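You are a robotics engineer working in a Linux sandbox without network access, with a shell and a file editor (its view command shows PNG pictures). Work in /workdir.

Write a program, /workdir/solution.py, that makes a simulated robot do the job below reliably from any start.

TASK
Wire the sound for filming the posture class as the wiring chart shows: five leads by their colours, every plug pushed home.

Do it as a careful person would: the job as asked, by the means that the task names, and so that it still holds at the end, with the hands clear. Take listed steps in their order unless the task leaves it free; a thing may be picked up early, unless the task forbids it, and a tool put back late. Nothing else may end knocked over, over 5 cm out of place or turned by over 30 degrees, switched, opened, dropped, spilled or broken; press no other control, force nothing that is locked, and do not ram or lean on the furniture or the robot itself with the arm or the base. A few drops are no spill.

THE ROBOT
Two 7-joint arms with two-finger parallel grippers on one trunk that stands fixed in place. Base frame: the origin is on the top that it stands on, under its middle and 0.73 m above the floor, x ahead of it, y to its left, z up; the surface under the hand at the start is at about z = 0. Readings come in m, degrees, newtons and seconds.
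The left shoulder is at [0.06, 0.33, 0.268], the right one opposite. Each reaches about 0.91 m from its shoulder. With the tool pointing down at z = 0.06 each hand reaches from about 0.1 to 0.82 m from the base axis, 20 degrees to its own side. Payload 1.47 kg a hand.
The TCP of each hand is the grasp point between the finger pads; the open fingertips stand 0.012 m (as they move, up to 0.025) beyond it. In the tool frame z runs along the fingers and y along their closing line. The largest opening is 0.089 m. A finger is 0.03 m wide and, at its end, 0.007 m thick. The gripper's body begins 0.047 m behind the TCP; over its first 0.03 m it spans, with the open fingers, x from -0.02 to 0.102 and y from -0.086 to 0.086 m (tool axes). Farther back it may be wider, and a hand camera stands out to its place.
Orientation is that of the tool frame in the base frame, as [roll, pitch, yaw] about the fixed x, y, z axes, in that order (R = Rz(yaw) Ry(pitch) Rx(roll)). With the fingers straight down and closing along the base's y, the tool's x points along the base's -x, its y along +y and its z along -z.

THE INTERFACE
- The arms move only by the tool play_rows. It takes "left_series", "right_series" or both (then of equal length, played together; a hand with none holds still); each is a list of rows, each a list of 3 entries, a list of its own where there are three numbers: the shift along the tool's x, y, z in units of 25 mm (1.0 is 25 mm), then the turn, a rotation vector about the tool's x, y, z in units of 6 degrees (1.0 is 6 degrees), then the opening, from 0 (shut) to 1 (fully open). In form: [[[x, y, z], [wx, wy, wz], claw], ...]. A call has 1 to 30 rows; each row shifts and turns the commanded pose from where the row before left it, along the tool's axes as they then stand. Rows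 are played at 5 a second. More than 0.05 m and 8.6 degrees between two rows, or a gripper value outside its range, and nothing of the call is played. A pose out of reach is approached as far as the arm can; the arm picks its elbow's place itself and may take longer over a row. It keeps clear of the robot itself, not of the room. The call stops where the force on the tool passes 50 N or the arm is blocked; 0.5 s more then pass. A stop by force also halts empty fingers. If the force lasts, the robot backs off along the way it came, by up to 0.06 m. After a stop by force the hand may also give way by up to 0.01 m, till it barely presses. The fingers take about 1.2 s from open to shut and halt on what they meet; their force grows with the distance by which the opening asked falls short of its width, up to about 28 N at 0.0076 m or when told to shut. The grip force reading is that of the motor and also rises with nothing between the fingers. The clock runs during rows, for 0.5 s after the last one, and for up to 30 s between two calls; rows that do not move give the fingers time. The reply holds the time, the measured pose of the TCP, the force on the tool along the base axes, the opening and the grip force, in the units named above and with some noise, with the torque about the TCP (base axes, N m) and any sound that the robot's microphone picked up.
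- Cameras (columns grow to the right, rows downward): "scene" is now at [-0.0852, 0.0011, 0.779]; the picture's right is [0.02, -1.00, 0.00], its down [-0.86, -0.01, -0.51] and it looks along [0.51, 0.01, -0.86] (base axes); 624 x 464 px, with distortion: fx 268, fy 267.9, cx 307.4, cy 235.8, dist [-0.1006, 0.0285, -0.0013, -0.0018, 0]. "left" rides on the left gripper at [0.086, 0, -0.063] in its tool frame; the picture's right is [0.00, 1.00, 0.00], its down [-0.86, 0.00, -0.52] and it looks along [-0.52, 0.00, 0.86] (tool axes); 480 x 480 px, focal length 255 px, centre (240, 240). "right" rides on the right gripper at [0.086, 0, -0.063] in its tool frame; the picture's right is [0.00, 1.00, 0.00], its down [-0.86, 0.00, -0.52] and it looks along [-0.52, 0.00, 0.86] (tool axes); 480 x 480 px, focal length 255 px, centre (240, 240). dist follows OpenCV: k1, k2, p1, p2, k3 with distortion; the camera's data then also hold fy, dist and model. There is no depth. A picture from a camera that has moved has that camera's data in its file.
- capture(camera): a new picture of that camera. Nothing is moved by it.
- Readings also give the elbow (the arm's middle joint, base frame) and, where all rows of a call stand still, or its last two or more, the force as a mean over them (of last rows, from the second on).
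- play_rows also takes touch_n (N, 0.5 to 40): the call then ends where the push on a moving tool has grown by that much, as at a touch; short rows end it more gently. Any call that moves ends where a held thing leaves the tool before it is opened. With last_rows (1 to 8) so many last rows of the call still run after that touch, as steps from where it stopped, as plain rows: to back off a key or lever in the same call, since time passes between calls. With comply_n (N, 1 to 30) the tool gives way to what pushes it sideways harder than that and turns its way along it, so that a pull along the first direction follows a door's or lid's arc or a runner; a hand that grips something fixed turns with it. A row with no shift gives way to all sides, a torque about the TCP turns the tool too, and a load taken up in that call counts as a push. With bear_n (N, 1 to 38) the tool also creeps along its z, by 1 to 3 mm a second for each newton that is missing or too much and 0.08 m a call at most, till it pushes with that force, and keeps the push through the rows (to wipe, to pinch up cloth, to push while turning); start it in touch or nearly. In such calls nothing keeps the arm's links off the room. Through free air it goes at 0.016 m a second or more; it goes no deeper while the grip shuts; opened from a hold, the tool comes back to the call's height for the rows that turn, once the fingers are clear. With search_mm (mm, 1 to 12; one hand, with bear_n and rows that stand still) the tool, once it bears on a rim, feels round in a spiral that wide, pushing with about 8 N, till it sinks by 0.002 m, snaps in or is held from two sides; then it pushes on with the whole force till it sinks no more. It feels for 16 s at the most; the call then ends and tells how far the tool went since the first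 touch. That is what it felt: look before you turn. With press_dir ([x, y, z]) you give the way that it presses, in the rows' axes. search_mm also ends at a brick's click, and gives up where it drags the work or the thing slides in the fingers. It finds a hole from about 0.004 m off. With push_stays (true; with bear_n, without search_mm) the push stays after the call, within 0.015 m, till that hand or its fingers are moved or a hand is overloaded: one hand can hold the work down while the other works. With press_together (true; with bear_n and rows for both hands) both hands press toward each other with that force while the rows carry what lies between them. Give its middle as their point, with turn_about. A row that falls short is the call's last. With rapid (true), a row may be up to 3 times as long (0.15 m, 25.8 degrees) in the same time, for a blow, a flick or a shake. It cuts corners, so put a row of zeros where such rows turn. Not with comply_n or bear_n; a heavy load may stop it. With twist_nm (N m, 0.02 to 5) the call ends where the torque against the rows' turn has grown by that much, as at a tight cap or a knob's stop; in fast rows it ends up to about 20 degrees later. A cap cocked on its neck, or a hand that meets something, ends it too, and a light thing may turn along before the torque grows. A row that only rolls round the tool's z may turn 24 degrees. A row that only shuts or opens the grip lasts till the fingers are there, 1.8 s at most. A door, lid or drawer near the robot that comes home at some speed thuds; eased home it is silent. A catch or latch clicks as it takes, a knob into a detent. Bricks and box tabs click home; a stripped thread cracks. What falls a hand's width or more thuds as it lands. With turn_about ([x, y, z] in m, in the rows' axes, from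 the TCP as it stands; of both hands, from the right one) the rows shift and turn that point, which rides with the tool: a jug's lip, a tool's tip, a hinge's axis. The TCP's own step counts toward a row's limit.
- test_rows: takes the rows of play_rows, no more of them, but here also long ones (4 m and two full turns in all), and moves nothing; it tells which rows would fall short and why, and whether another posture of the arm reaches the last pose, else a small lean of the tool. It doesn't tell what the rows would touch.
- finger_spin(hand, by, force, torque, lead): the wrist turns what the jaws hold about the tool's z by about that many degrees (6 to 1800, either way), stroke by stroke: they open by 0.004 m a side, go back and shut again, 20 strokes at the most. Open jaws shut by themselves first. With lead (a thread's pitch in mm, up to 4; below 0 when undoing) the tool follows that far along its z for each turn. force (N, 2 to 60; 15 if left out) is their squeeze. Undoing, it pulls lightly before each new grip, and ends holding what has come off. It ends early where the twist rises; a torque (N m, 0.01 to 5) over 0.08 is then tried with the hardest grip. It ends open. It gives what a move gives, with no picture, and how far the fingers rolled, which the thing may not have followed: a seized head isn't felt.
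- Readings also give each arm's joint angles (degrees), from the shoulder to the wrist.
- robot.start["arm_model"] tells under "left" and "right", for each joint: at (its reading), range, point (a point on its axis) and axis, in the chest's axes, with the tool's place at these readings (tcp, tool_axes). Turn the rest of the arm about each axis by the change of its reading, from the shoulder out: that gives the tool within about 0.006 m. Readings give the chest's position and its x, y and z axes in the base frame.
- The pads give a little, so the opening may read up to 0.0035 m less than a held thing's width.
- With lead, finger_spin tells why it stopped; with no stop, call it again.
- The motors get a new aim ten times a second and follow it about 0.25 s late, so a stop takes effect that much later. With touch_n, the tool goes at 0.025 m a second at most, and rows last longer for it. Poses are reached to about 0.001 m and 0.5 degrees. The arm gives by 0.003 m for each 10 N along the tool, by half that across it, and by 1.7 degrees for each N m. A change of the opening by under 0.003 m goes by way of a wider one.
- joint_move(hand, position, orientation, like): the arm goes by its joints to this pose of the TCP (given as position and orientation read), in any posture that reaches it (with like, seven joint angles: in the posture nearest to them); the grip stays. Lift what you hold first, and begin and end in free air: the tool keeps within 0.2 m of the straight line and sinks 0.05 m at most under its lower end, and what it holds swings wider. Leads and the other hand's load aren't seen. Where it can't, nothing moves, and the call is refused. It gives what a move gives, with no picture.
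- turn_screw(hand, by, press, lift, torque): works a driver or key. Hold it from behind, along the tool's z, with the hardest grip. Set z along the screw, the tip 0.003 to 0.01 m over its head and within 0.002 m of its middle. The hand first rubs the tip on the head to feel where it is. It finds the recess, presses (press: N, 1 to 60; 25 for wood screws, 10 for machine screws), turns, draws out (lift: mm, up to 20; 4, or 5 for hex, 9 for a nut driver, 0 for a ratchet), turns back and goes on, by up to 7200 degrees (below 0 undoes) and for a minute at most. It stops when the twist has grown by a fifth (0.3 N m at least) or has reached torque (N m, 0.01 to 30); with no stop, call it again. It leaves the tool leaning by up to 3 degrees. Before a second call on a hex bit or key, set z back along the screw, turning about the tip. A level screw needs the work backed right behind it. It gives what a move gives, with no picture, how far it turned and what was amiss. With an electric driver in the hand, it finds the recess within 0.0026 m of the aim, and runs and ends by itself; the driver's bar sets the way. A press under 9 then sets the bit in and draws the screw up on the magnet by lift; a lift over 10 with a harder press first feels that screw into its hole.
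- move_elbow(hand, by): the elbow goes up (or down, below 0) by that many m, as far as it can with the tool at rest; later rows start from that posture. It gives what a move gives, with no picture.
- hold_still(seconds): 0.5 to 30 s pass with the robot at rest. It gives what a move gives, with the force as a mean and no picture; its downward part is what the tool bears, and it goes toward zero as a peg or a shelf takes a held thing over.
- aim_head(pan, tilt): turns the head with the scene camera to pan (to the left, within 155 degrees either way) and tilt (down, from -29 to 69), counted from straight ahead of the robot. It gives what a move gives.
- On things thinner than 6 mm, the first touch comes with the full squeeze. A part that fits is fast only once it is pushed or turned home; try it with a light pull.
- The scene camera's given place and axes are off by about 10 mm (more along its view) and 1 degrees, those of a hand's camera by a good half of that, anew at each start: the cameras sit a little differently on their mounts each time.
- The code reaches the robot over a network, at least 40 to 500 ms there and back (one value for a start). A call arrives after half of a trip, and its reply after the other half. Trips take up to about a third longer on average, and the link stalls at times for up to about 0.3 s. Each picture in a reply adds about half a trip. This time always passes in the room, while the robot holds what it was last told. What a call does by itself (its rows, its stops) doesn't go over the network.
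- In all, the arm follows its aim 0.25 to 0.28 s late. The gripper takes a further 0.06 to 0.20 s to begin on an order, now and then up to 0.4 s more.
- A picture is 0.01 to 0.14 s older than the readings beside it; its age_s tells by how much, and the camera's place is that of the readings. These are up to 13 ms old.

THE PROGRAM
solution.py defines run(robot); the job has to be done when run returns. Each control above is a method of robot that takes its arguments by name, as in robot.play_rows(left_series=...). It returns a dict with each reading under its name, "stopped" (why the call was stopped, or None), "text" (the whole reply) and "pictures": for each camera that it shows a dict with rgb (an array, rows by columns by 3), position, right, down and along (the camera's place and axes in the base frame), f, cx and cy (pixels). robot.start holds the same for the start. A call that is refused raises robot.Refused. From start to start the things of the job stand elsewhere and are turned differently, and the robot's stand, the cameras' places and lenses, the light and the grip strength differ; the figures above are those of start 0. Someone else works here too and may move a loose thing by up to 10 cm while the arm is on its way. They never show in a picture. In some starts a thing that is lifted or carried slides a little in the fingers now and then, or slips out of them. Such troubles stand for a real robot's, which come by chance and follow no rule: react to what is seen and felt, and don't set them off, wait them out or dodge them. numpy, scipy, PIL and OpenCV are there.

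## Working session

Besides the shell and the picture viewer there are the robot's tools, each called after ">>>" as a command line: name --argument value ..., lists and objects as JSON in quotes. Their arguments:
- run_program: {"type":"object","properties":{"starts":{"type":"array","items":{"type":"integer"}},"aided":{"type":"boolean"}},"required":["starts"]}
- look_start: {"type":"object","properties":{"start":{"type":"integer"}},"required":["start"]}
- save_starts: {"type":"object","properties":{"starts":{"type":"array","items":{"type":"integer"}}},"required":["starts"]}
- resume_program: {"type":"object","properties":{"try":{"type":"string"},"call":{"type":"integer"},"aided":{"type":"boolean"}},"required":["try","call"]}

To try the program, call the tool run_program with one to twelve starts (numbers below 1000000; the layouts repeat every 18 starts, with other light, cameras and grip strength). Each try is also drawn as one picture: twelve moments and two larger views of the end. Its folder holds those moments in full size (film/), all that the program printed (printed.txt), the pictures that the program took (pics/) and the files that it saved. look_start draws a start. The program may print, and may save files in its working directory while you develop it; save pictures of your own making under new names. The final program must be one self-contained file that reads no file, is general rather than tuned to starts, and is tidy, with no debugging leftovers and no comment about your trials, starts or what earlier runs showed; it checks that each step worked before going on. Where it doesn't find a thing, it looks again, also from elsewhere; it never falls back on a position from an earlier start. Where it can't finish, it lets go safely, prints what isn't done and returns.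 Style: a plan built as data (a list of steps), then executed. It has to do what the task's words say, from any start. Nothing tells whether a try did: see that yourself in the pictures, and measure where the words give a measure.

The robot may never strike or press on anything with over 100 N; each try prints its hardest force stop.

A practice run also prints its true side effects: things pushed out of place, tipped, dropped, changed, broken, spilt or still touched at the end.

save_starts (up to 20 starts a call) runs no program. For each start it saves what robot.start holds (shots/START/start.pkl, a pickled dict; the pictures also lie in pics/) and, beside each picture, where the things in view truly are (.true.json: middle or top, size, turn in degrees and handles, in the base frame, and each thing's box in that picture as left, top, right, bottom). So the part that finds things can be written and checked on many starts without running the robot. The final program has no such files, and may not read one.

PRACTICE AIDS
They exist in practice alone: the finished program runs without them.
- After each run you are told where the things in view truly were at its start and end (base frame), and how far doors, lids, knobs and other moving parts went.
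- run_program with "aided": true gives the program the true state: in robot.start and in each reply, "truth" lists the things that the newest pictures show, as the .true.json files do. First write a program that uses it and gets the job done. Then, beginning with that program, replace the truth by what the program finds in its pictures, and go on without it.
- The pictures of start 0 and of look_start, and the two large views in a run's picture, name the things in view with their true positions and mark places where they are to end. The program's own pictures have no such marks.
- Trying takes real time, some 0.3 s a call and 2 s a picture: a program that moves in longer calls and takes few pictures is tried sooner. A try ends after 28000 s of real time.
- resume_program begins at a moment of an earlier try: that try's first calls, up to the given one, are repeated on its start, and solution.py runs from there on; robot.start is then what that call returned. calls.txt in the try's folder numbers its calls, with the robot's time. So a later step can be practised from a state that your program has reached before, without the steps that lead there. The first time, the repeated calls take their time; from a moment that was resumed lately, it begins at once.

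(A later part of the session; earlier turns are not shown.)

```bash
cd /workdir && sed -n 330,700p src/p4.py
```

```text
                return True
        return False

    def ring_sightings(self, socket, views):
        """The socket's ring in those pictures that show it about where it was; farther off, its label must suit."""
        sightings = []
        for view in views:
            for pixel in find_rings(view, socket.place, 0.008, 0.008, least=0.8)[:1]:
                place = view.at_height(pixel, socket.place[2])
                if norm(place - socket.place) < 0.005 or read_label(place, [view], list(PANELS))[0].argmax() == list(PANELS).index(socket.label):
                    sightings.append((view, pixel))
        return sightings

    def loose_plugs(self, lead, views):
        """The lead's plugs that lie on the table, the surest first; what shows on other things or in a socket is none."""
        plugs, things = [], self.obstacles()
        seen = [(score, plug, view) for view in views for score, plug in lying_plugs(view, lead) if score > 0.68]
        for _, plug, view in sorted(seen, key=lambda sighting: -sighting[0]):
            middle = plug.at(-BODY / 2)
            apart = all(norm(middle - other.at(-BODY / 2)) > 0.015 for other in plugs)
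            sight_line = np.linspace(middle + UP * 0.006, view.place, 200)
            if apart and box_distance(sight_line, things).min() > 0:
                plugs.append(plug)
        return plugs

    def look_over(self):
        self.views = self.looks(OVERVIEW_STANDS)

    def look_further(self):
        if len(self.views) <= 2 * len(OVERVIEW_STANDS):
            self.views += self.looks(MORE_OVERVIEW_STANDS)

    def find_plugs(self, lead):
        """The lead's ends that are not plugged in, from the last look over the table and from more places if need be."""
        wanted = 2 - len(self.anchors(lead))
        if len(self.loose_plugs(lead, self.views)) < wanted:
            self.look_further()
        return self.loose_plugs(lead, self.views)[:wanted]

    def free_end(self, lead, partner):
        """For a plug that does not lie plain to see: a stand-in, as far as may be from the other end's socket, and its cable."""
        plane, points = level_grid(np.array([self.sockets["MUSIC"].place[0] - 0.12, 0, 0]), 0.24, 0.48, 0.003), []
        for layer in (plane + UP * z for z in np.arange(CABLE_RADIUS, 0.1, 0.005)):
            points += list(layer[covered(self.views, layer, [lead]) > 0.8])
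        things = self.obstacles()
        points = [point for point in points if box_distance(point, things) > 0]
        for point in sorted(points, key=lambda point: -norm(point - partner.place))[:200:10]:
            course = max((follow_cable(self.views, lead, point, unit(heading(azimuth) + UP * rise), 0.25)
                          for azimuth, rise in product(range(0, 360, 60), (0, 1.5))),
                         key=lambda course: norm((([point] + course)[-1] - point)[:2]))
            if len(course) > 8:
                return Plug(lead, np.r_[point[:2], lead.radius], heading(azimuth_of(point - course[4]))), course[3:]
        raise Setback(f"the free end of the {lead.colour} lead cannot be made out")

    # ------------------------------------------------------------ planning

    def has_room(self, grasp, plug):
        """Whether the hand fits at the plug, and the plug can turn square to the pads."""
        (p, R), balls, boxes = grasp.pose(plug), hand_balls(grasp.gap(plug.lead)), self.obstacles()
        tip = grasp.squared(plug).at(plug.lead.pin)
        return ((box_distance(p + balls[:, :3] @ R.T, boxes) - balls[:, 3]).min() > 0.0005
                and (grasp.skew % 180 == 0 or box_distance(tip, boxes) > 0.003))

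    def loops_over(self, lead, spot, views):
        """Square millimetres of the other, plugged leads that hang about a spot; a finger in such a loop would drag a device."""
        plugged = [other for other in LEADS if other != lead and self.anchors(other)]
        return overhung(views, level_grid(spot, 0.024, 0.024, 0.002), plugged).sum() * 4 if plugged else 0.0

    def ranked(self, grasps, plug, views, most_crowding):
        """The grasps that have room and are not too crowded, as (penalty, grasp), the best first."""
        loops = cache(lambda *spot: max(self.loops_over(plug.lead, np.array(spot), views) - 100, 0) / 4)
        crowded = [(grasp.crowding(plug, views) + loops(*grasp.spot(plug)), grasp) for grasp in grasps if self.has_room(grasp, plug)]
        return sorted(((grasp.penalty + crowding / 4, grasp) for crowding, grasp in crowded if crowding <= most_crowding),
                      key=lambda pair: pair[0])

    def plugging_routes(self, arm, held, socket):
        """The ways from the air before the socket into it, as (cost, approach, posture before it), the best first."""
        found = []
        for approach, penalty in APPROACH_PENALTIES.items():
            chains, costs = arm.routes(plugging_stops(held, socket, approach), gap=2 * held.lead.radius + 0.009, other_at=Arm.PARKED)
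            penalty += 2 * socket.failed_approaches.count(approach)
            found += [(cost + penalty, approach, chain[-1]) for chain, cost in zip(chains[::4], costs[::4])]
        return sorted(found, key=lambda route: route[0])

    def plan_plugging(self, plug, socket, views, arms, inertia=0.0):
        """The best way to take the plug so that it can go straight into the socket, if there is one that is not awkward."""
        grasps, moves = self.ranked(PLUGGING_GRASPS, plug, views, 12)[:4 if views else 1], []
        for arm in arms:
            ends, pairs = None, []
            for penalty, grasp in grasps:
                pose = grasp.pose(plug)
                if any(move.resembles(arm, pose) for move in socket.earlier_moves):
                    continue
                held = in_tool(grasp.squared(plug), pose)
                chains, costs = picking_routes(arm, grasp, plug, CARRY_HEIGHT)
                if len(chains) and ends is None:
                    ends = self.plugging_routes(arm, held, socket)
                for (chain, cost), (more, approach, before) in product(zip(chains[::3], costs[::3]), ends or []):
                    total = penalty + cost + more + norm(before - chain[-1]) / 60 + inertia * norm(chain[0] - arm.joints)
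                    if total < 22 + 2 * len(socket.failed_approaches):
                        pairs.append((Move(total, arm, plug, grasp, chain[0], approach), chain[-1], before, held))
            pairs.sort(key=lambda pair: pair[0].cost)
            moves += islice((move for move, lifted, before, held in pairs[:10] + pairs[10:400:6]
                             if arm.line_is_clear(lifted, before, held, gap=2 * plug.lead.radius, other_at=Arm.PARKED)), 1)
        return min(moves, key=lambda move: move.cost, default=None)

    def plan_shifting(self, grasps, arms, shunned, plug, views, present):
        """The best of these ways to take the plug or its cable at all; an arm that is present is preferred, and as it stands."""
        ranked = self.ranked(grasps, plug, views, 70)
        for choice, inertia in [([present], 0.02)] * bool(present) + [(arms, 0.0)]:
            best = None
            for (penalty, grasp), arm in product(ranked, choice):
                pose = grasp.pose(plug)
                if best is not None and penalty + 0.5 > best.cost:
                    break
                if any(move.resembles(arm, pose) for move in shunned):
                    continue
                chains, costs = picking_routes(arm, grasp, plug, pose[0][2] + SHIFT_LIFT)
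                costs = costs + penalty + inertia * norm(chains[:, 0] - arm.joints)
                if len(chains) and (best is None or costs.min() < best.cost):
                    best = Move(costs.min(), arm, plug, grasp, chains[costs.argmin(), 0])
            if best:
                return best
        raise Setback(f"no hand can get at the {plug.lead.colour} lead's end")

    def plan_move(self, socket, plug, views, present):
        """A move into the socket, or else to a better place, unlike those that came to nothing before."""
        arms = list(self.arms.values())
        move = present and self.plan_plugging(plug, socket, views, [present], 0.02) or self.plan_plugging(plug, socket, views, arms)
        return move or self.plan_shifting(SHIFTING_GRASPS + cable_grasps(plug, cable_behind(views, plug, 0.22)),
                                          arms, socket.earlier_moves, plug, views, present)

    def free_places(self, plug, grasp, shunned):
        """Places to lay the plug, clear of cables and within its lead's reach, as (cost, plug), the best first."""
        lead, grip, front = plug.lead, grasp.spot(plug), self.sockets["MUSIC"].place[0] - (0.11 if grasp.on_cable else 0.08)
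        table = level_grid(np.array([0.24, 0, 0.003]), 0.2, 0.45, 0.003)
        clutter = overhung(self.views, table, set(LEADS) - {lead}) + 0.3 * covered(self.views, table, [lead], plug)
        clutter, places = cv2.blur(clutter, (17, 17)), []
        leash = min(0.27, lead.length - norm(grip - plug.shoulder) - 0.11)
        for row, column, turn in product(range(0, len(table), 6), range(0, table.shape[1], 9), (0, 25, -25, 50, -50, 80, -80)):
            spot, direction = np.r_[table[row, column, :2], lead.radius], heading(azimuth_of(plug.direction) + turn)
            place = Plug(lead, spot + direction * GRIP_BACK, direction)
            goal = grasp.spot(place)
            if (all(0.15 < x < front + 0.02 * beside and abs(y) < 0.38 for beside, (x, y, _) in enumerate((spot, goal)))
                    and all(norm(goal - anchor) < max(leash, norm(grip - anchor) + 0.02) for anchor in self.anchors(lead))):
                if grasp.on_cable:
                    lag = norm((trailing(plug.shoulder, grip, goal) - place.shoulder)[:2]) / 0.007
                else:
                    lag = max(dot(plug.shoulder - place.shoulder, plug.direction), 0) / 0.05
                repeats = sum(np.exp(-(norm(place.shoulder - earlier) / 0.06) ** 2) for earlier in shunned)
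                places.append((effort(plug, place) + lag + 8 * repeats + 150 * clutter[row, column], place))
        return sorted(places, key=lambda pair: pair[0])

    def resting_places(self, hold, socket):
        """The free places to try: first those from which the plug goes easily into the socket, then those on the way."""
        places = self.free_places(hold.plug, hold.grasp, socket.plug_places[:-1] if socket else [])
        rated = ((cost, place, self.plan_plugging(place, socket, [], self.arms.values())) for cost, place in places[:500] if socket)
        handy = sorted(islice(((cost + move.cost, place) for cost, place, move in rated if move), 25), key=lambda pair: pair[0])
        if handy:
            places.sort(key=lambda pair: pair[0] + 2 * effort(pair[1], handy[0][1]))
        return [place for _, place in handy + places[:400]]

    # ------------------------------------------------------------ taking and laying down

    def look_closely(self, arm, plug):
        """The lying plug as the hand over it sees it, and that picture."""
        view = arm.look()
        score, seen = match_plug(view, view.tint(plug.lead), plug.lead, plug.at(-0.016), UP,
                                 heading(azimuth_of(plug.direction) + np.arange(-40, 41, 10.0)))
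        seen, misfit = fit_plug(seen, [view], np.array([0.01, 0.01, 0.0001, 0.5, 0.002]))
        log("close", round(score, 2), round(misfit, 3), ((seen.shoulder - plug.shoulder) * 1000).round(), truth(self, seen))  #DEV
        if score < 0.5 or misfit > 0.08:
            raise Setback(f"the {plug.lead.colour} plug is not where it was seen")
        return seen, view

    def close_in(self, plug, plan, record):
        """Brings a hand over the plug and measures it from there; gives the move to make, which it also records."""
        moves = [plan(plug, self.views, None)]
        try:
            for _ in range(3):
                move, arm = moves[-1], moves[-1].arm
                log("move", plug.shoulder.round(3), round(float(azimuth_of(plug.direction))), arm.name, move.grasp, move.approach, round(move.cost, 1), move.posture.round())  #DEV
                arm.other.park()
                arm.set_gap(0.055)
                arm.travel([move.posture])
                if move.grasp.on_cable:
                    return move
                plug, view = self.look_closely(arm, plug)
                move = plan(plug, [view], arm)
                moves.append(move)
                if move.arm is arm:
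                    log("then", move.grasp, move.approach, round(move.cost, 1), round(np.abs(move.posture - arm.joints).max()))  #DEV
                    if np.abs(move.posture - arm.joints).max() > 45:
                        arm.rise(0.2)
                    if np.abs(move.posture - arm.joints).max() > 12:
                        arm.travel([move.posture])
                    return move
                arm.rise(CARRY_HEIGHT)
            raise Setback(f"no steady way to take the {plug.lead.colour} plug was found")
        finally:
            record.append(moves[-1])

    def pick(self, move):
        """Takes the plug; tells whether it sits well enough in the fingers to be plugged in."""
        arm, plug, grasp, width = move.arm, move.plug, move.grasp, move.grasp.width(move.plug.lead)
        arm.slide(shifted(grasp.pose(plug), UP * 0.085))
        if not grasp.on_cable:
            seen, _ = self.look_closely(arm, plug)
            if norm(seen.shoulder - plug.shoulder) > 0.008:
                raise Setback(f"the {plug.lead.colour} plug has moved")
            plug = seen
        pose = grasp.pose(plug)
        arm.set_gap(grasp.gap(plug.lead))
        if arm.slide(shifted(pose, UP * 0.015), touch_n=6):
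            log("met", ((arm.pose[0] - pose[0]) * 1000).round(), self.reading["stopped"], brief(arm)); arm.look()  #DEV
            raise Setback(f"the hand met something over the {plug.lead.colour} plug")
        arm.slide(pose, step=0.003, touch_n=4)
        arm.set_gap(0.0)
        short = arm.pose[0][2] - pose[0][2]
        log("shut", arm.gap, ((arm.pose[0] - pose[0]) * 1000).round(1), truth(self, plug))  #DEV
        if not 0.3 * width < arm.gap < width + 0.002:
            raise Setback(f"the fingers shut to {arm.gap * 1000:.0f} mm on the {plug.lead.colour} lead")
        arm.holding = Hold(plug, grasp, arm.gap, in_tool(grasp.squared(plug), arm.pose))
        return move.approach is not None and width - 0.0015 < arm.gap < width + 0.0007 and short < 0.002

    def lay_down(self, arm, socket=None):
        """Lays the held plug on a free part of the table, if possible so that it can be taken for the socket.

        A plug that hangs from its cable is lifted over the other cables, unless it has to come out from under a loop.
        """
        plug, grasp = arm.holding.plug, arm.holding.grasp
        hanging = grasp.on_cable and self.loops_over(plug.lead, plug.at(-BODY / 2), self.views) < 100
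        lift = np.clip(0.8 * grasp.tail * hanging, SHIFT_LIFT, 0.13)
        arm.rise(grasp.pose(plug)[0][2] + SHIFT_LIFT)
        if arm.pose[0][2] < grasp.pose(plug)[0][2] + lift - 0.005:
            arm.slide(at_level(arm.pose, grasp.pose(plug)[0][2] + lift), touch_n=3)
            log("lifted", round(lift, 3), brief(arm)); arm.look()  #DEV
        arm.check_hold()
        for place in self.resting_places(arm.holding, socket):
            pose = replace(grasp, level=JUST_OFF + 0.001).pose(place)
            above = UP * np.clip(arm.pose[0][2] - pose[0][2], lift, max(lift, 0.1)) + 0.4 * (lift - SHIFT_LIFT) * unit(place.shoulder - grasp.spot(place))
            chains, costs = arm.routes([(pose, 0.005), (shifted(pose, above), 0.012)])
            goals = chains[np.argsort(costs + norm(chains[:, -1] - arm.joints) / 40)[:24:3], -1]
            goals = [goal for goal in goals if arm.line_is_clear(arm.joints, goal, arm.holding.held)]
            if goals:
                log("lay", place.shoulder.round(3), round(float(azimuth_of(place.direction))))  #DEV
                arm.travel(goals)
                arm.slide(pose, step=0.005, touch_n=3)
                arm.let_go(arm.gap + 0.009)
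                return arm.rise(CARRY_HEIGHT)
        raise Setback(f"there is no free place for the {plug.lead.colour} plug")

    def draw_out(self, lead, plug, socket, partner):
        """Takes a lead by its cable, wherever that runs, and draws its free end out onto the open table."""
        self.look_further()
        course = cable_behind(self.views, plug, 0.22) if plug else []
        if len(course) < 8:
            plug, course = self.free_end(lead, partner)
        grasps = cable_grasps(plug, course)
        log("draw out", plug.shoulder.round(3), len(grasps), len(self.views), len(course))  #DEV
        plan = partial(self.plan_shifting, grasps, self.arms.values(), socket.earlier_moves)
        move = self.close_in(plug, plan, socket.earlier_moves)
        self.pick(move)
        self.lay_down(move.arm, socket)

    def recover(self):
        """After a setback: lays down what is still held, where it was taken if it is caught, and takes the hands up."""
        for arm in self.arms.values():
            if arm.holding and not arm.holding.caught:
                with suppress(Setback):
                    self.lay_down(arm)
            if arm.holding and arm.gap > 0.001:
                log("recover: no place")  #DEV
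                taken, _ = arm.holding.grasp.pose(arm.holding.plug)
                arm.slide((np.r_[taken[:2], arm.pose[0][2]], arm.pose[1]), touch_n=5)
                arm.slide(at_level(arm.pose, taken[2]), step=0.005, touch_n=3)
            if arm.opening == 0:
                arm.let_go(min(arm.gap + 0.012, FULL_GAP))
                if arm.pose[0][2] < 0.1:
                    arm.draw_back(arm.pose[0] - 0.07 * arm.pose[1][:, 2])
            arm.rise(CARRY_HEIGHT)

    # ------------------------------------------------------------ plugging in

    def line_up(self, arm, socket, approach):
        """Measures the plug in the fingers and the ring under it; gives the hand's pose with the plug home."""
        hold, lead = arm.holding, arm.holding.held.lead
        for _ in range(3):
            if arm.slide(plugging_stops(hold.held, socket, approach)[1][0], touch_n=8):
                raise Setback(f"the hand met something on its way to {socket.label}")
            arm.check_hold()
            view, guess = arm.look(), in_room(hold.held, arm.pose)
            plug = held_plug(view, guess)
            if plug is None:
                raise Setback(f"the {lead.colour} plug cannot be made out in the fingers")
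            slid = dot(plug.shoulder - guess.shoulder, guess.direction)
            hold.held = in_tool(Plug(lead, plug.at(lead.pin) - guess.direction * lead.pin, guess.direction), arm.pose)
            sightings = self.ring_sightings(socket, [view])
            off = view.at_height(sightings[0][1], socket.place[2]) - socket.place if sightings else np.zeros(3)
            log("cover", {l.colour: round(covered(self.views + [view], level_grid(socket.place + UP * 0.003, 0.009, 0.009, 0.001), [l]).sum()) for l in LEADS if covered(self.views + [view], level_grid(socket.place + UP * 0.003, 0.009, 0.009, 0.001), [l]).sum() > 2})  #DEV
            log("hover slid", round(slid * 1000, 1), "side", round(dot(plug.at(lead.pin) - guess.shoulder, arm.pose[1][:, 1]) * 1000, 1), "ring", (off * 1000).round(1) if sightings else None, truth(self, plug), brief(arm))  #DEV
            if sightings:
                along = unit(view.ray(sightings[0][1]) * [1, 1, 0])
                self.relocate(socket, socket.place + off - along * np.clip(dot(off, along), -0.001, 0.001), socket.turn)
            if abs(slid) < 0.003 and norm(off) < 0.004:
                return upright_pose(hold.held, socket.place, approach)
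        raise Setback(f"the {lead.colour} plug does not stay put over {socket.label}")

    def feel_in(self, arm, mouth, approach):
        """Taps with the pin round the hand's pose for the hole's mouth until it slides in; gives how far ahead that was."""
        lead = arm.holding.held.lead
        finder, axes = HoleFinder(lead, 0.002), np.stack([heading(approach), heading(approach + 90), UP], axis=1)

        def spot():
            return (arm.pose[0] - mouth[0]) @ axes

        for _ in range(18):
            aim = finder.aim()
            over = shifted(mouth, axes @ aim + UP * 0.002)
            arm.slide(shifted(over, UP * 0.002), step=0.004)
            arm.slide(over, step=0.002)
            arm.slide(shifted(over, -UP * (0.0045 + finder.depth)), step=0.0007, touch_n=1.5)
            arm.check_hold()
            chance = finder.note_tap(spot())
            log("  tap", (aim * 1000).round(1), (spot() * 1000).round(1), round(chance, 2), brief(arm))  #DEV
            if chance > 0.5 or spot()[2] < aim[2] - finder.depth:
                level = aim[2] - finder.depth
                arm.slide(at_level(arm.pose, mouth[0][2] + level - 0.004), step=0.001, touch_n=6)
                log("  try", (spot() * 1000).round(1), brief(arm))  #DEV
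                if spot()[2] < level - 0.002:
                    return spot()[0]
                finder.note_refusal(spot())
            arm.slide(shifted(arm.pose, UP * max(aim[2] + 0.002 - spot()[2], 0.002)), step=0.004)
        raise Setback("the pin did not find the hole")

    def straighten(self, arm, ahead):
        """A hole found well ahead of its place means a leaning plug: the hand turns about the pin's tip to right it."""
        plug = in_room(arm.holding.held, arm.pose)
        lean = (ahead - np.clip(ahead, -0.0015, 0.0015)) / (GRIP_BACK + plug.lead.pin)
        if abs(lean) > 0.015:
            (p, R), tip = arm.pose, plug.at(plug.lead.pin) - unit(arm.pose[1][:, 2] * [1, 1, 0]) * ahead
            turn = axis_rotation(unit(np.cross(R[:, 2], UP)), np.clip(lean, -0.14, 0.14))
            arm.slide((tip + turn @ (p - tip), turn @ R), step=0.002)
            log("straighten", round(np.degrees(lean), 1), truth(self, plug), brief(arm))  #DEV

    def press(self, arm, floor, idle_force, most_force):
        """Pushes the plug down step by step, giving way to side forces, until it snaps in and bears; gives the last push."""
        self.snapped, push, line = False, np.zeros(3), arm.pose[0]
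        while push[2] < (15 if self.snapped else most_force) and arm.pose[0][2] > floor:
            give = np.clip(0.0002 * push, -0.0012, 0.0012) * (norm(push[:2]) > 1.2)
            line = line + give / 2
            sideways = (give + 0.6 * (line - arm.pose[0])) * [1, 1, 0]
            arm.slide(shifted(arm.pose, sideways - UP * (0.002 if self.snapped else 0.003)), step=0.002, rest=3)
            arm.check_hold()
            push = arm.reading("force") - idle_force
            log("  push", ((arm.pose[0] - [*line[:2], floor + 0.008]) * 1000).round(1), brief(arm))  #DEV
        arm.slide(shifted(arm.pose, UP * 0.0002 * max(push[2] - 3, 0)), step=0.002)
        return push[2]

    def seat(self, arm, socket, home):
        """With the fingers open round a plug that stands in its socket: takes it higher up and pushes it home.

        If it stays a little short, the fingertips first rake the panel beside it, to sweep a cable from under its shoulder.
        """
        ahead = unit(home[1][:, 2] * [1, 1, 0])
        for stroke in RAKE_STROKES:
            if stroke and socket.proud < 0.007:
                start, end = (shifted(home, ahead * reach - UP * 0.0025) for reach in stroke)
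                arm.slide(shifted(start, UP * 0.01), step=0.005, touch_n=4)
                arm.slide(start, step=0.002, touch_n=3)
                arm.slide(at_level(end, arm.pose[0][2]), step=0.002, touch_n=8)
```

```bash
cd /workdir && sed -n 700,992p src/p4.py
```

```text
                arm.slide(at_level(end, arm.pose[0][2]), step=0.002, touch_n=8)
                log("raked", ((arm.pose[0] - home[0]) * 1000).round(1), brief(arm))  #DEV
            arm.slide(shifted(home, UP * (socket.proud + 0.007) + ahead * 0.004), step=0.004, rest=3)
            idle_force = arm.reading("force")
            arm.set_gap(0.0)
            if not socket.lead.radius < arm.gap < 2 * socket.lead.radius + 0.008:
                raise Setback(f"the fingers shut to {arm.gap * 1000:.0f} mm on the plug in {socket.label}")
            self.press(arm, home[0][2] + 0.001, idle_force, 23)
            socket.home, socket.proud = self.snapped, max(arm.pose[0][2] - home[0][2] - 0.006, 0.003)
            log("AFRESH", socket.label, socket.home, round(socket.proud, 4), truth(self, Plug(socket.lead, socket.place, -UP)))  #DEV
            arm.let_go(2 * socket.lead.radius + 0.009)
            if socket.home:
                return

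    def back_out(self, arm, lead):
        """Takes the open hand away from a plug, so far that no loop of its lead can reach the fingers."""
        start, back = arm.pose, -arm.pose[1][:, 2]
        arm.slide(shifted(start, UP * 0.015 + unit(back * [1, 1, 0]) * 0.04))
        far = len(self.anchors(lead)) == 2 and len(arm.options(shifted(start, back * 0.23))[0])
        arm.draw_back(start[0] + back * (0.23 if far else 0.135))

    def plug_in(self, arm, socket):
        """Carries the held plug to the socket, pushes it home and lets go."""
        lead = arm.holding.held.lead
        arm.rise(CARRY_HEIGHT)
        arm.check_hold()
        routes = sorted(self.plugging_routes(arm, arm.holding.held, socket), key=lambda route: route[0] + norm(route[2] - arm.joints) / 60)
        _, approach, _ = routes[arm.travel([before for _, _, before in routes[:60]])]
        log("before", approach, arm.joints.round(), brief(arm))  #DEV
        arm.check_hold()
        arm.look()  #DEV
        try:
            home = self.line_up(arm, socket, approach)
            self.call("hold_still", seconds=0.8)
            idle_force = arm.reading("force")
            self.straighten(arm, self.feel_in(arm, shifted(home, UP * lead.pin), approach))
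            push = self.press(arm, home[0][2] - 0.008, idle_force, 19)
            if not self.snapped and (push < 6 or arm.pose[0][2] > home[0][2] + 0.55 * lead.pin):
                raise Setback(f"the {lead.colour} plug did not go into {socket.label}")
        except Setback:
            socket.failed_approaches.append(approach)
            _, (hover, _), (before, _) = plugging_stops(arm.holding.held, socket, approach)
            arm.slide(at_level(arm.pose, max(hover[0][2], arm.pose[0][2])), step=0.005)
            arm.slide(before)
            raise
        socket.lead, socket.home, socket.proud = lead, self.snapped, max(arm.pose[0][2] - home[0][2], 0.002)
        arm.look()  #DEV
        log("DONE", socket.label, socket.home, truth(self, Plug(lead, socket.place, -UP)))  #DEV
        arm.let_go(2 * lead.radius + 0.009)
        if not socket.home:
            self.seat(arm, socket, at_level(arm.pose, home[0][2]))
        self.back_out(arm, lead)
        arm.look()  #DEV

    def push_home(self, socket):
        """Comes back to a plug that stands in its socket but has not snapped in."""
        lying = Plug(socket.lead, UP * socket.lead.radius, heading(0))
        held = in_tool(lying, Grasp().pose(lying))
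        routes = [(*route, arm) for arm in self.arms.values() for route in self.plugging_routes(arm, held, socket)]
        if not routes:
            raise Setback(f"no hand can get at the plug in {socket.label}")
        _, approach, before, arm = min(routes, key=lambda route: route[0])
        socket.failed_approaches.append(approach)
        home = upright_pose(held, socket.place, approach)
        arm.other.park()
        arm.set_gap(2 * socket.lead.radius + 0.012)
        arm.travel([before])
        arm.slide(shifted(home, UP * 0.03 - heading(approach) * 0.04))
        if not arm.slide(shifted(home, UP * (socket.proud + 0.007)), touch_n=3):
            self.seat(arm, socket, home)
        self.back_out(arm, socket.lead)

    def connect(self, lead, label, partner):
        """Sees to it that a plug of the lead is home in the socket."""
        socket = self.sockets[label]
        if not socket.lead:
            self.plug_in(self.fetch(lead, socket, self.sockets[partner]), socket)
        elif not socket.home:
            self.push_home(socket)
        if not socket.home:
            raise Setback(f"the {lead.colour} plug has not snapped into {label}")

    def fetch(self, lead, socket, partner):
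        """Takes the lead's end for the socket, first shifting it if it cannot be taken as it lies; gives the arm that has it.

        An end that is not seen, or still lies where two tries failed, is drawn out by its cable.
        """
        side = np.sign(socket.place[1] - partner.place[1])
        for _ in range(4):
            log("==", lead.colour, socket.label, "t", self.reading["time"])  #DEV
            self.look_over()
            plug = max(self.find_plugs(lead), key=lambda plug: side * plug.shoulder[1], default=None)
            self.track(socket)
            socket.plug_places += [plug.shoulder] if plug else []
            if not plug or sum(norm(place - plug.shoulder) < 0.025 for place in socket.plug_places) % 3 == 0:
                self.draw_out(lead, plug, socket, partner)
                continue
            move = self.close_in(plug, partial(self.plan_move, socket), socket.earlier_moves)
            if self.pick(move):
                return move.arm
            self.lay_down(move.arm, socket)
        raise Setback(f"the {lead.colour} plug could not be taken so that it fits {socket.label}")

    # ------------------------------------------------------------ before and after

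    def plan_canting(self, arm, socket, gap):
        """How to take a small device by its sides and cant it clear of the rest: the posture over it, the grip, the poses."""
        others, choices = [box for box in self.obstacles() if box not in socket.device_boxes()], []
        outline = np.array([socket.place * [1, 1, 0] + along * heading(socket.turn) + across * heading(socket.turn + 90) + UP * z
                            for near, far, half, top in PANELS[socket.label].blocks
                            for along, across, z in product(np.linspace(near, far, 4), (-half, 0, half), np.linspace(0, top, 4))])
        for lean, drawn_out, yaw in product((-3, -10, -16), (0.045, 0.06, 0.075), (0, 10, 20)):
            grip = np.r_[(socket.place - 0.006 * heading(socket.turn))[:2], 0.033], leaning(socket.turn + 180, lean)
            poses, balls = canting(arm, socket, grip, drawn_out, yaw), hand_balls(gap)
            points, radii = np.r_[(outline - grip[0]) @ grip[1], balls[:, :3]], np.r_[np.zeros(len(outline)), balls[:, 3]]
            if min((box_distance(p + points @ R.T, others) - radii).min() for p, R in poses) > 0.006:
                stops = [(shifted(grip, -grip[1][:, 2] * 0.1), 0.015), (grip, -0.002)] + [(pose, -np.inf) for pose in poses]
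                choices += [(cost + 30 * drawn_out, chain[0], grip, poses) for chain, cost in zip(*arm.routes(stops, gap=gap))]
                log("canting", lean, drawn_out, yaw, np.round(min([c[0] for c in choices if c[3] is poses], default=0), 1))  #DEV
        if not choices:
            raise Setback(f"no hand can get at the device with {socket.label}")
        return min(choices, key=lambda choice: choice[0])[1:]

    def pull_free(self, puller, foot):
        """Draws the held lead taut from the foot of the canted device and on in small steps; tells whether it gave way."""
        (far, R), stretch = puller.pose, 0.0
        away = unit(np.array([-0.02, far[1] - foot[1], 0]))
        line = np.r_[foot[:2], far[2]] + away * (norm((far - foot)[:2]) - 0.01), axis_rotation(heading(90), np.radians(15)) @ R
        if not (puller.slide(line, step=0.005, touch_n=4) or puller.slide(shifted(line, away * 0.15), step=0.005, touch_n=4)):
            return True
        taut = puller.pose
        while stretch < 0.09:
            stretch += 0.004
            stopped = puller.slide(shifted(taut, away * stretch), step=0.002, rest=2)
            pull = norm(puller.reading("force"))
            log("pulled", round(stretch * 1000), puller.pose[0].round(3), brief(puller), brief(puller.other), [(t["centre"], t["tilt"]) for t in self.reading.get("truth", []) if t["name"] in ("video camera", "clip microphone receiver")])  #DEV
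            if stopped or pull > HARDEST_PULL or pull < 5 and stretch > 0.05:
                break
        puller.other.look()  #DEV
        puller.slide(shifted(puller.pose, -away * min(stretch, 0.0008 * pull)), step=0.004)
        puller.check_hold()
        return pull < 5 and not stopped

    def unwedge(self, socket, plug):
        """Frees a cable that is wedged at a small device's feet: one hand cants the device, the other pulls the far plug."""
        puller = self.arms[HANDS[int(plug.shoulder[1] < socket.place[1])]]
        holder, gap = puller.other, 2 * socket.half_width + 0.008
        self.pick(self.close_in(plug, partial(self.plan_shifting, PULLING_GRASPS, [puller], []), []))
        start = puller.pose
        puller.rise(start[0][2] + 0.015)
        puller.slide(shifted(puller.pose, heading(90) * holder.side * 0.03), touch_n=3)
        posture, grip, poses = self.plan_canting(holder, socket, gap)
        holder.set_gap(gap)
        holder.travel([posture])
        way = [shifted(grip, UP * 0.008)]
        try:
            if holder.slide(grip, touch_n=5):
                raise Setback(f"the hand met something at the device with {socket.label}")
            holder.set_gap(0.0)
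            if holder.gap < gap - 0.018:
                raise Setback(f"the fingers missed the device with {socket.label}")
            holder.slide(way[0], step=0.002)
            for pose in poses:
                if holder.slide(pose, step=0.004, touch_n=15):
                    raise Setback(f"the device with {socket.label} met something")
                way.append(pose)
                log("canted", ((holder.pose[0] - pose[0]) * 1000).round(), turn_between(holder.pose[1], pose[1]).round(), holder.joints.round(), brief(holder))  #DEV
            if self.pull_free(puller, holder.pose[0] - 0.01 * heading(socket.turn)):
                self.trapped.discard(plug.lead)
        finally:
            self.put_back(holder, grip, way, gap)
        puller.holding.plug = puller.holding.plug.carried(at_level(start, 0), (puller.pose[0] * [1, 1, 0], start[1]))
        self.lay_down(puller)

    def put_back(self, arm, grip, way, gap):
        """Takes a gripped device back along its way, high enough to leave the cable behind, and lets go of it in its place."""
        if arm.opening == 0:
            for pose in reversed(way):
                arm.slide(shifted(pose, UP * 0.006), step=0.004, touch_n=15)
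            arm.slide(shifted(grip, -UP * 0.002), step=0.002, touch_n=20)
            log("put back", ((arm.pose[0] - grip[0]) * 1000).round(), brief(arm)); arm.look()  #DEV
            arm.let_go(gap)
        arm.slide(shifted(arm.pose, -grip[1][:, 2] * 0.1))
        arm.rise(0.2)
        arm.park()

    def wedged_lead(self):
        """The socket of a small device under which a cable runs, with that lead's farther plug; None if there is none."""
        for lead in LEADS:
            plugs = self.find_plugs(lead)
            for plug in plugs:
                course = [plug.at(-BODY), plug.at(-BODY - RELIEF)] + cable_behind(self.views, plug, 0.09)
                onward = course[-1] + heading(azimuth_of(course[-1] - course[-2])) * np.arange(0, 0.115 - 0.01 * len(course), 0.005)[:, None]
                for socket in self.sockets.values():
                    if not socket.on_mixer and box_distance(onward, socket.device_boxes()[:1]).min() == 0:
                        return socket, max(plugs, key=lambda other: norm(other.shoulder - socket.place))
        return None

    def free_leads(self):
        """Sees to it that no lead runs under a small device, which it would drag along."""
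        self.look_over()
        wedged = self.wedged_lead()
        if wedged:
            socket, plug = wedged
            self.trapped.add(plug.lead)
            self.track(socket)
            self.unwedge(socket, plug)
            self.look_over()
            self.track(socket)
            if plug.lead in self.trapped:
                raise Setback(f"the {plug.lead.colour} lead is still held under the device with {socket.label}")
        self.trapped.clear()

    def top_first(self, leads):
        """The leads in an order in which those on top come first, else as near to the given one as may be."""
        under = {lead: overlaid(self.views, lead) for lead in leads}
        log("overlay", [(a.colour, b.colour, round(v)) for a in leads for b, v in under[a].items() if v > 2])  #DEV
        return min(permutations(leads), key=lambda order: sum(min(under[first][later], 20) + 2 * (leads.index(first) > leads.index(later))
                                                              for first, later in combinations(order, 2)))

    def inspect(self):
        """Looks whether the plugs are still in: a socket is empty again if its ring shows with no plug over it."""
        self.look_over()
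        for socket in self.sockets.values():
            body = socket.place + UP * np.linspace(0.006, 0.024, 7)[None, :, None]
            if socket.lead and self.ring_sightings(socket, self.views) and all(
                    view.sample(view.tint(socket.lead), body).mean() < 0.2 for view in self.views):
                log("EMPTY AGAIN", socket.label)  #DEV
                socket.lead, socket.home = None, False

    def withdraw(self):
        for arm in self.arms.values():
            arm.rise(CARRY_HEIGHT)
            arm.park()


# ---------------------------------------------------------------- the job

CHART = {GREEN: ("MUSIC OUT", "MUSIC"), BLUE: ("CAM IN", "CAM"), YELLOW: ("CLIP OUT", "CLIP"),
         PURPLE: ("SPKR IN", "SPKR"), RED: ("MIC OUT", "MIC")}


@dataclass
class Step:
    """A piece of the job in words, and the method of the cell, with its arguments, that does it."""
    words: str
    action: object
    arguments: tuple = ()


PREPARING = [Step("find the sockets", Cell.survey, (set(PANELS),))]
FREEING = [Step("free the leads that run under a device", Cell.free_leads)]
FINISHING = [Step("take the hands clear", Cell.withdraw)]
ROUNDS, TRIES, TIME_LIMIT = 4, 4, 4000
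TIME_LIMIT = 2400  #DEV


def wiring_plan(cell):
    """The steps still to do, lead by lead; each lead goes into its device first, which keeps the cable off the mixer."""
    steps = [Step(f"plug the {lead.colour} lead into {label}", Cell.connect, (lead, label, partner))
             for lead in cell.top_first([lead for lead in CHART if lead not in cell.trapped])
             for label, partner in permutations(CHART[lead]) if not cell.sockets[label].home]
    return steps and steps + [Step("look the wiring over", Cell.inspect)]


def execute(cell, plan):
    """Carries out the steps in turn; a step that meets a setback is tried again, and then passed over."""
    for step in plan:
        for _ in range(TRIES):
            if cell.reading["time"] > TIME_LIMIT and step not in FINISHING:
                break
            try:
                step.action(cell, *step.arguments)
                break
            except Setback as setback:
                log("SETBACK", step.words, setback)  #DEV
                print(f"Setback in the step '{step.words}': {setback}.")
                with suppress(Setback):
                    cell.recover()


def run(robot):
    cell = Cell(robot)
    for arm in cell.arms.values():
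        arm.rise(0.28)
    execute(cell, PREPARING)
    if cell.sockets:
        execute(cell, FREEING)
        for _ in range(ROUNDS):
            execute(cell, wiring_plan(cell))
    execute(cell, FINISHING)
    missing = [label for label in PANELS if label not in cell.sockets or not cell.sockets[label].home]
    print("Not done: no plug is home in " + ", ".join(missing) + "." if missing else "All ten plugs are home.")
```

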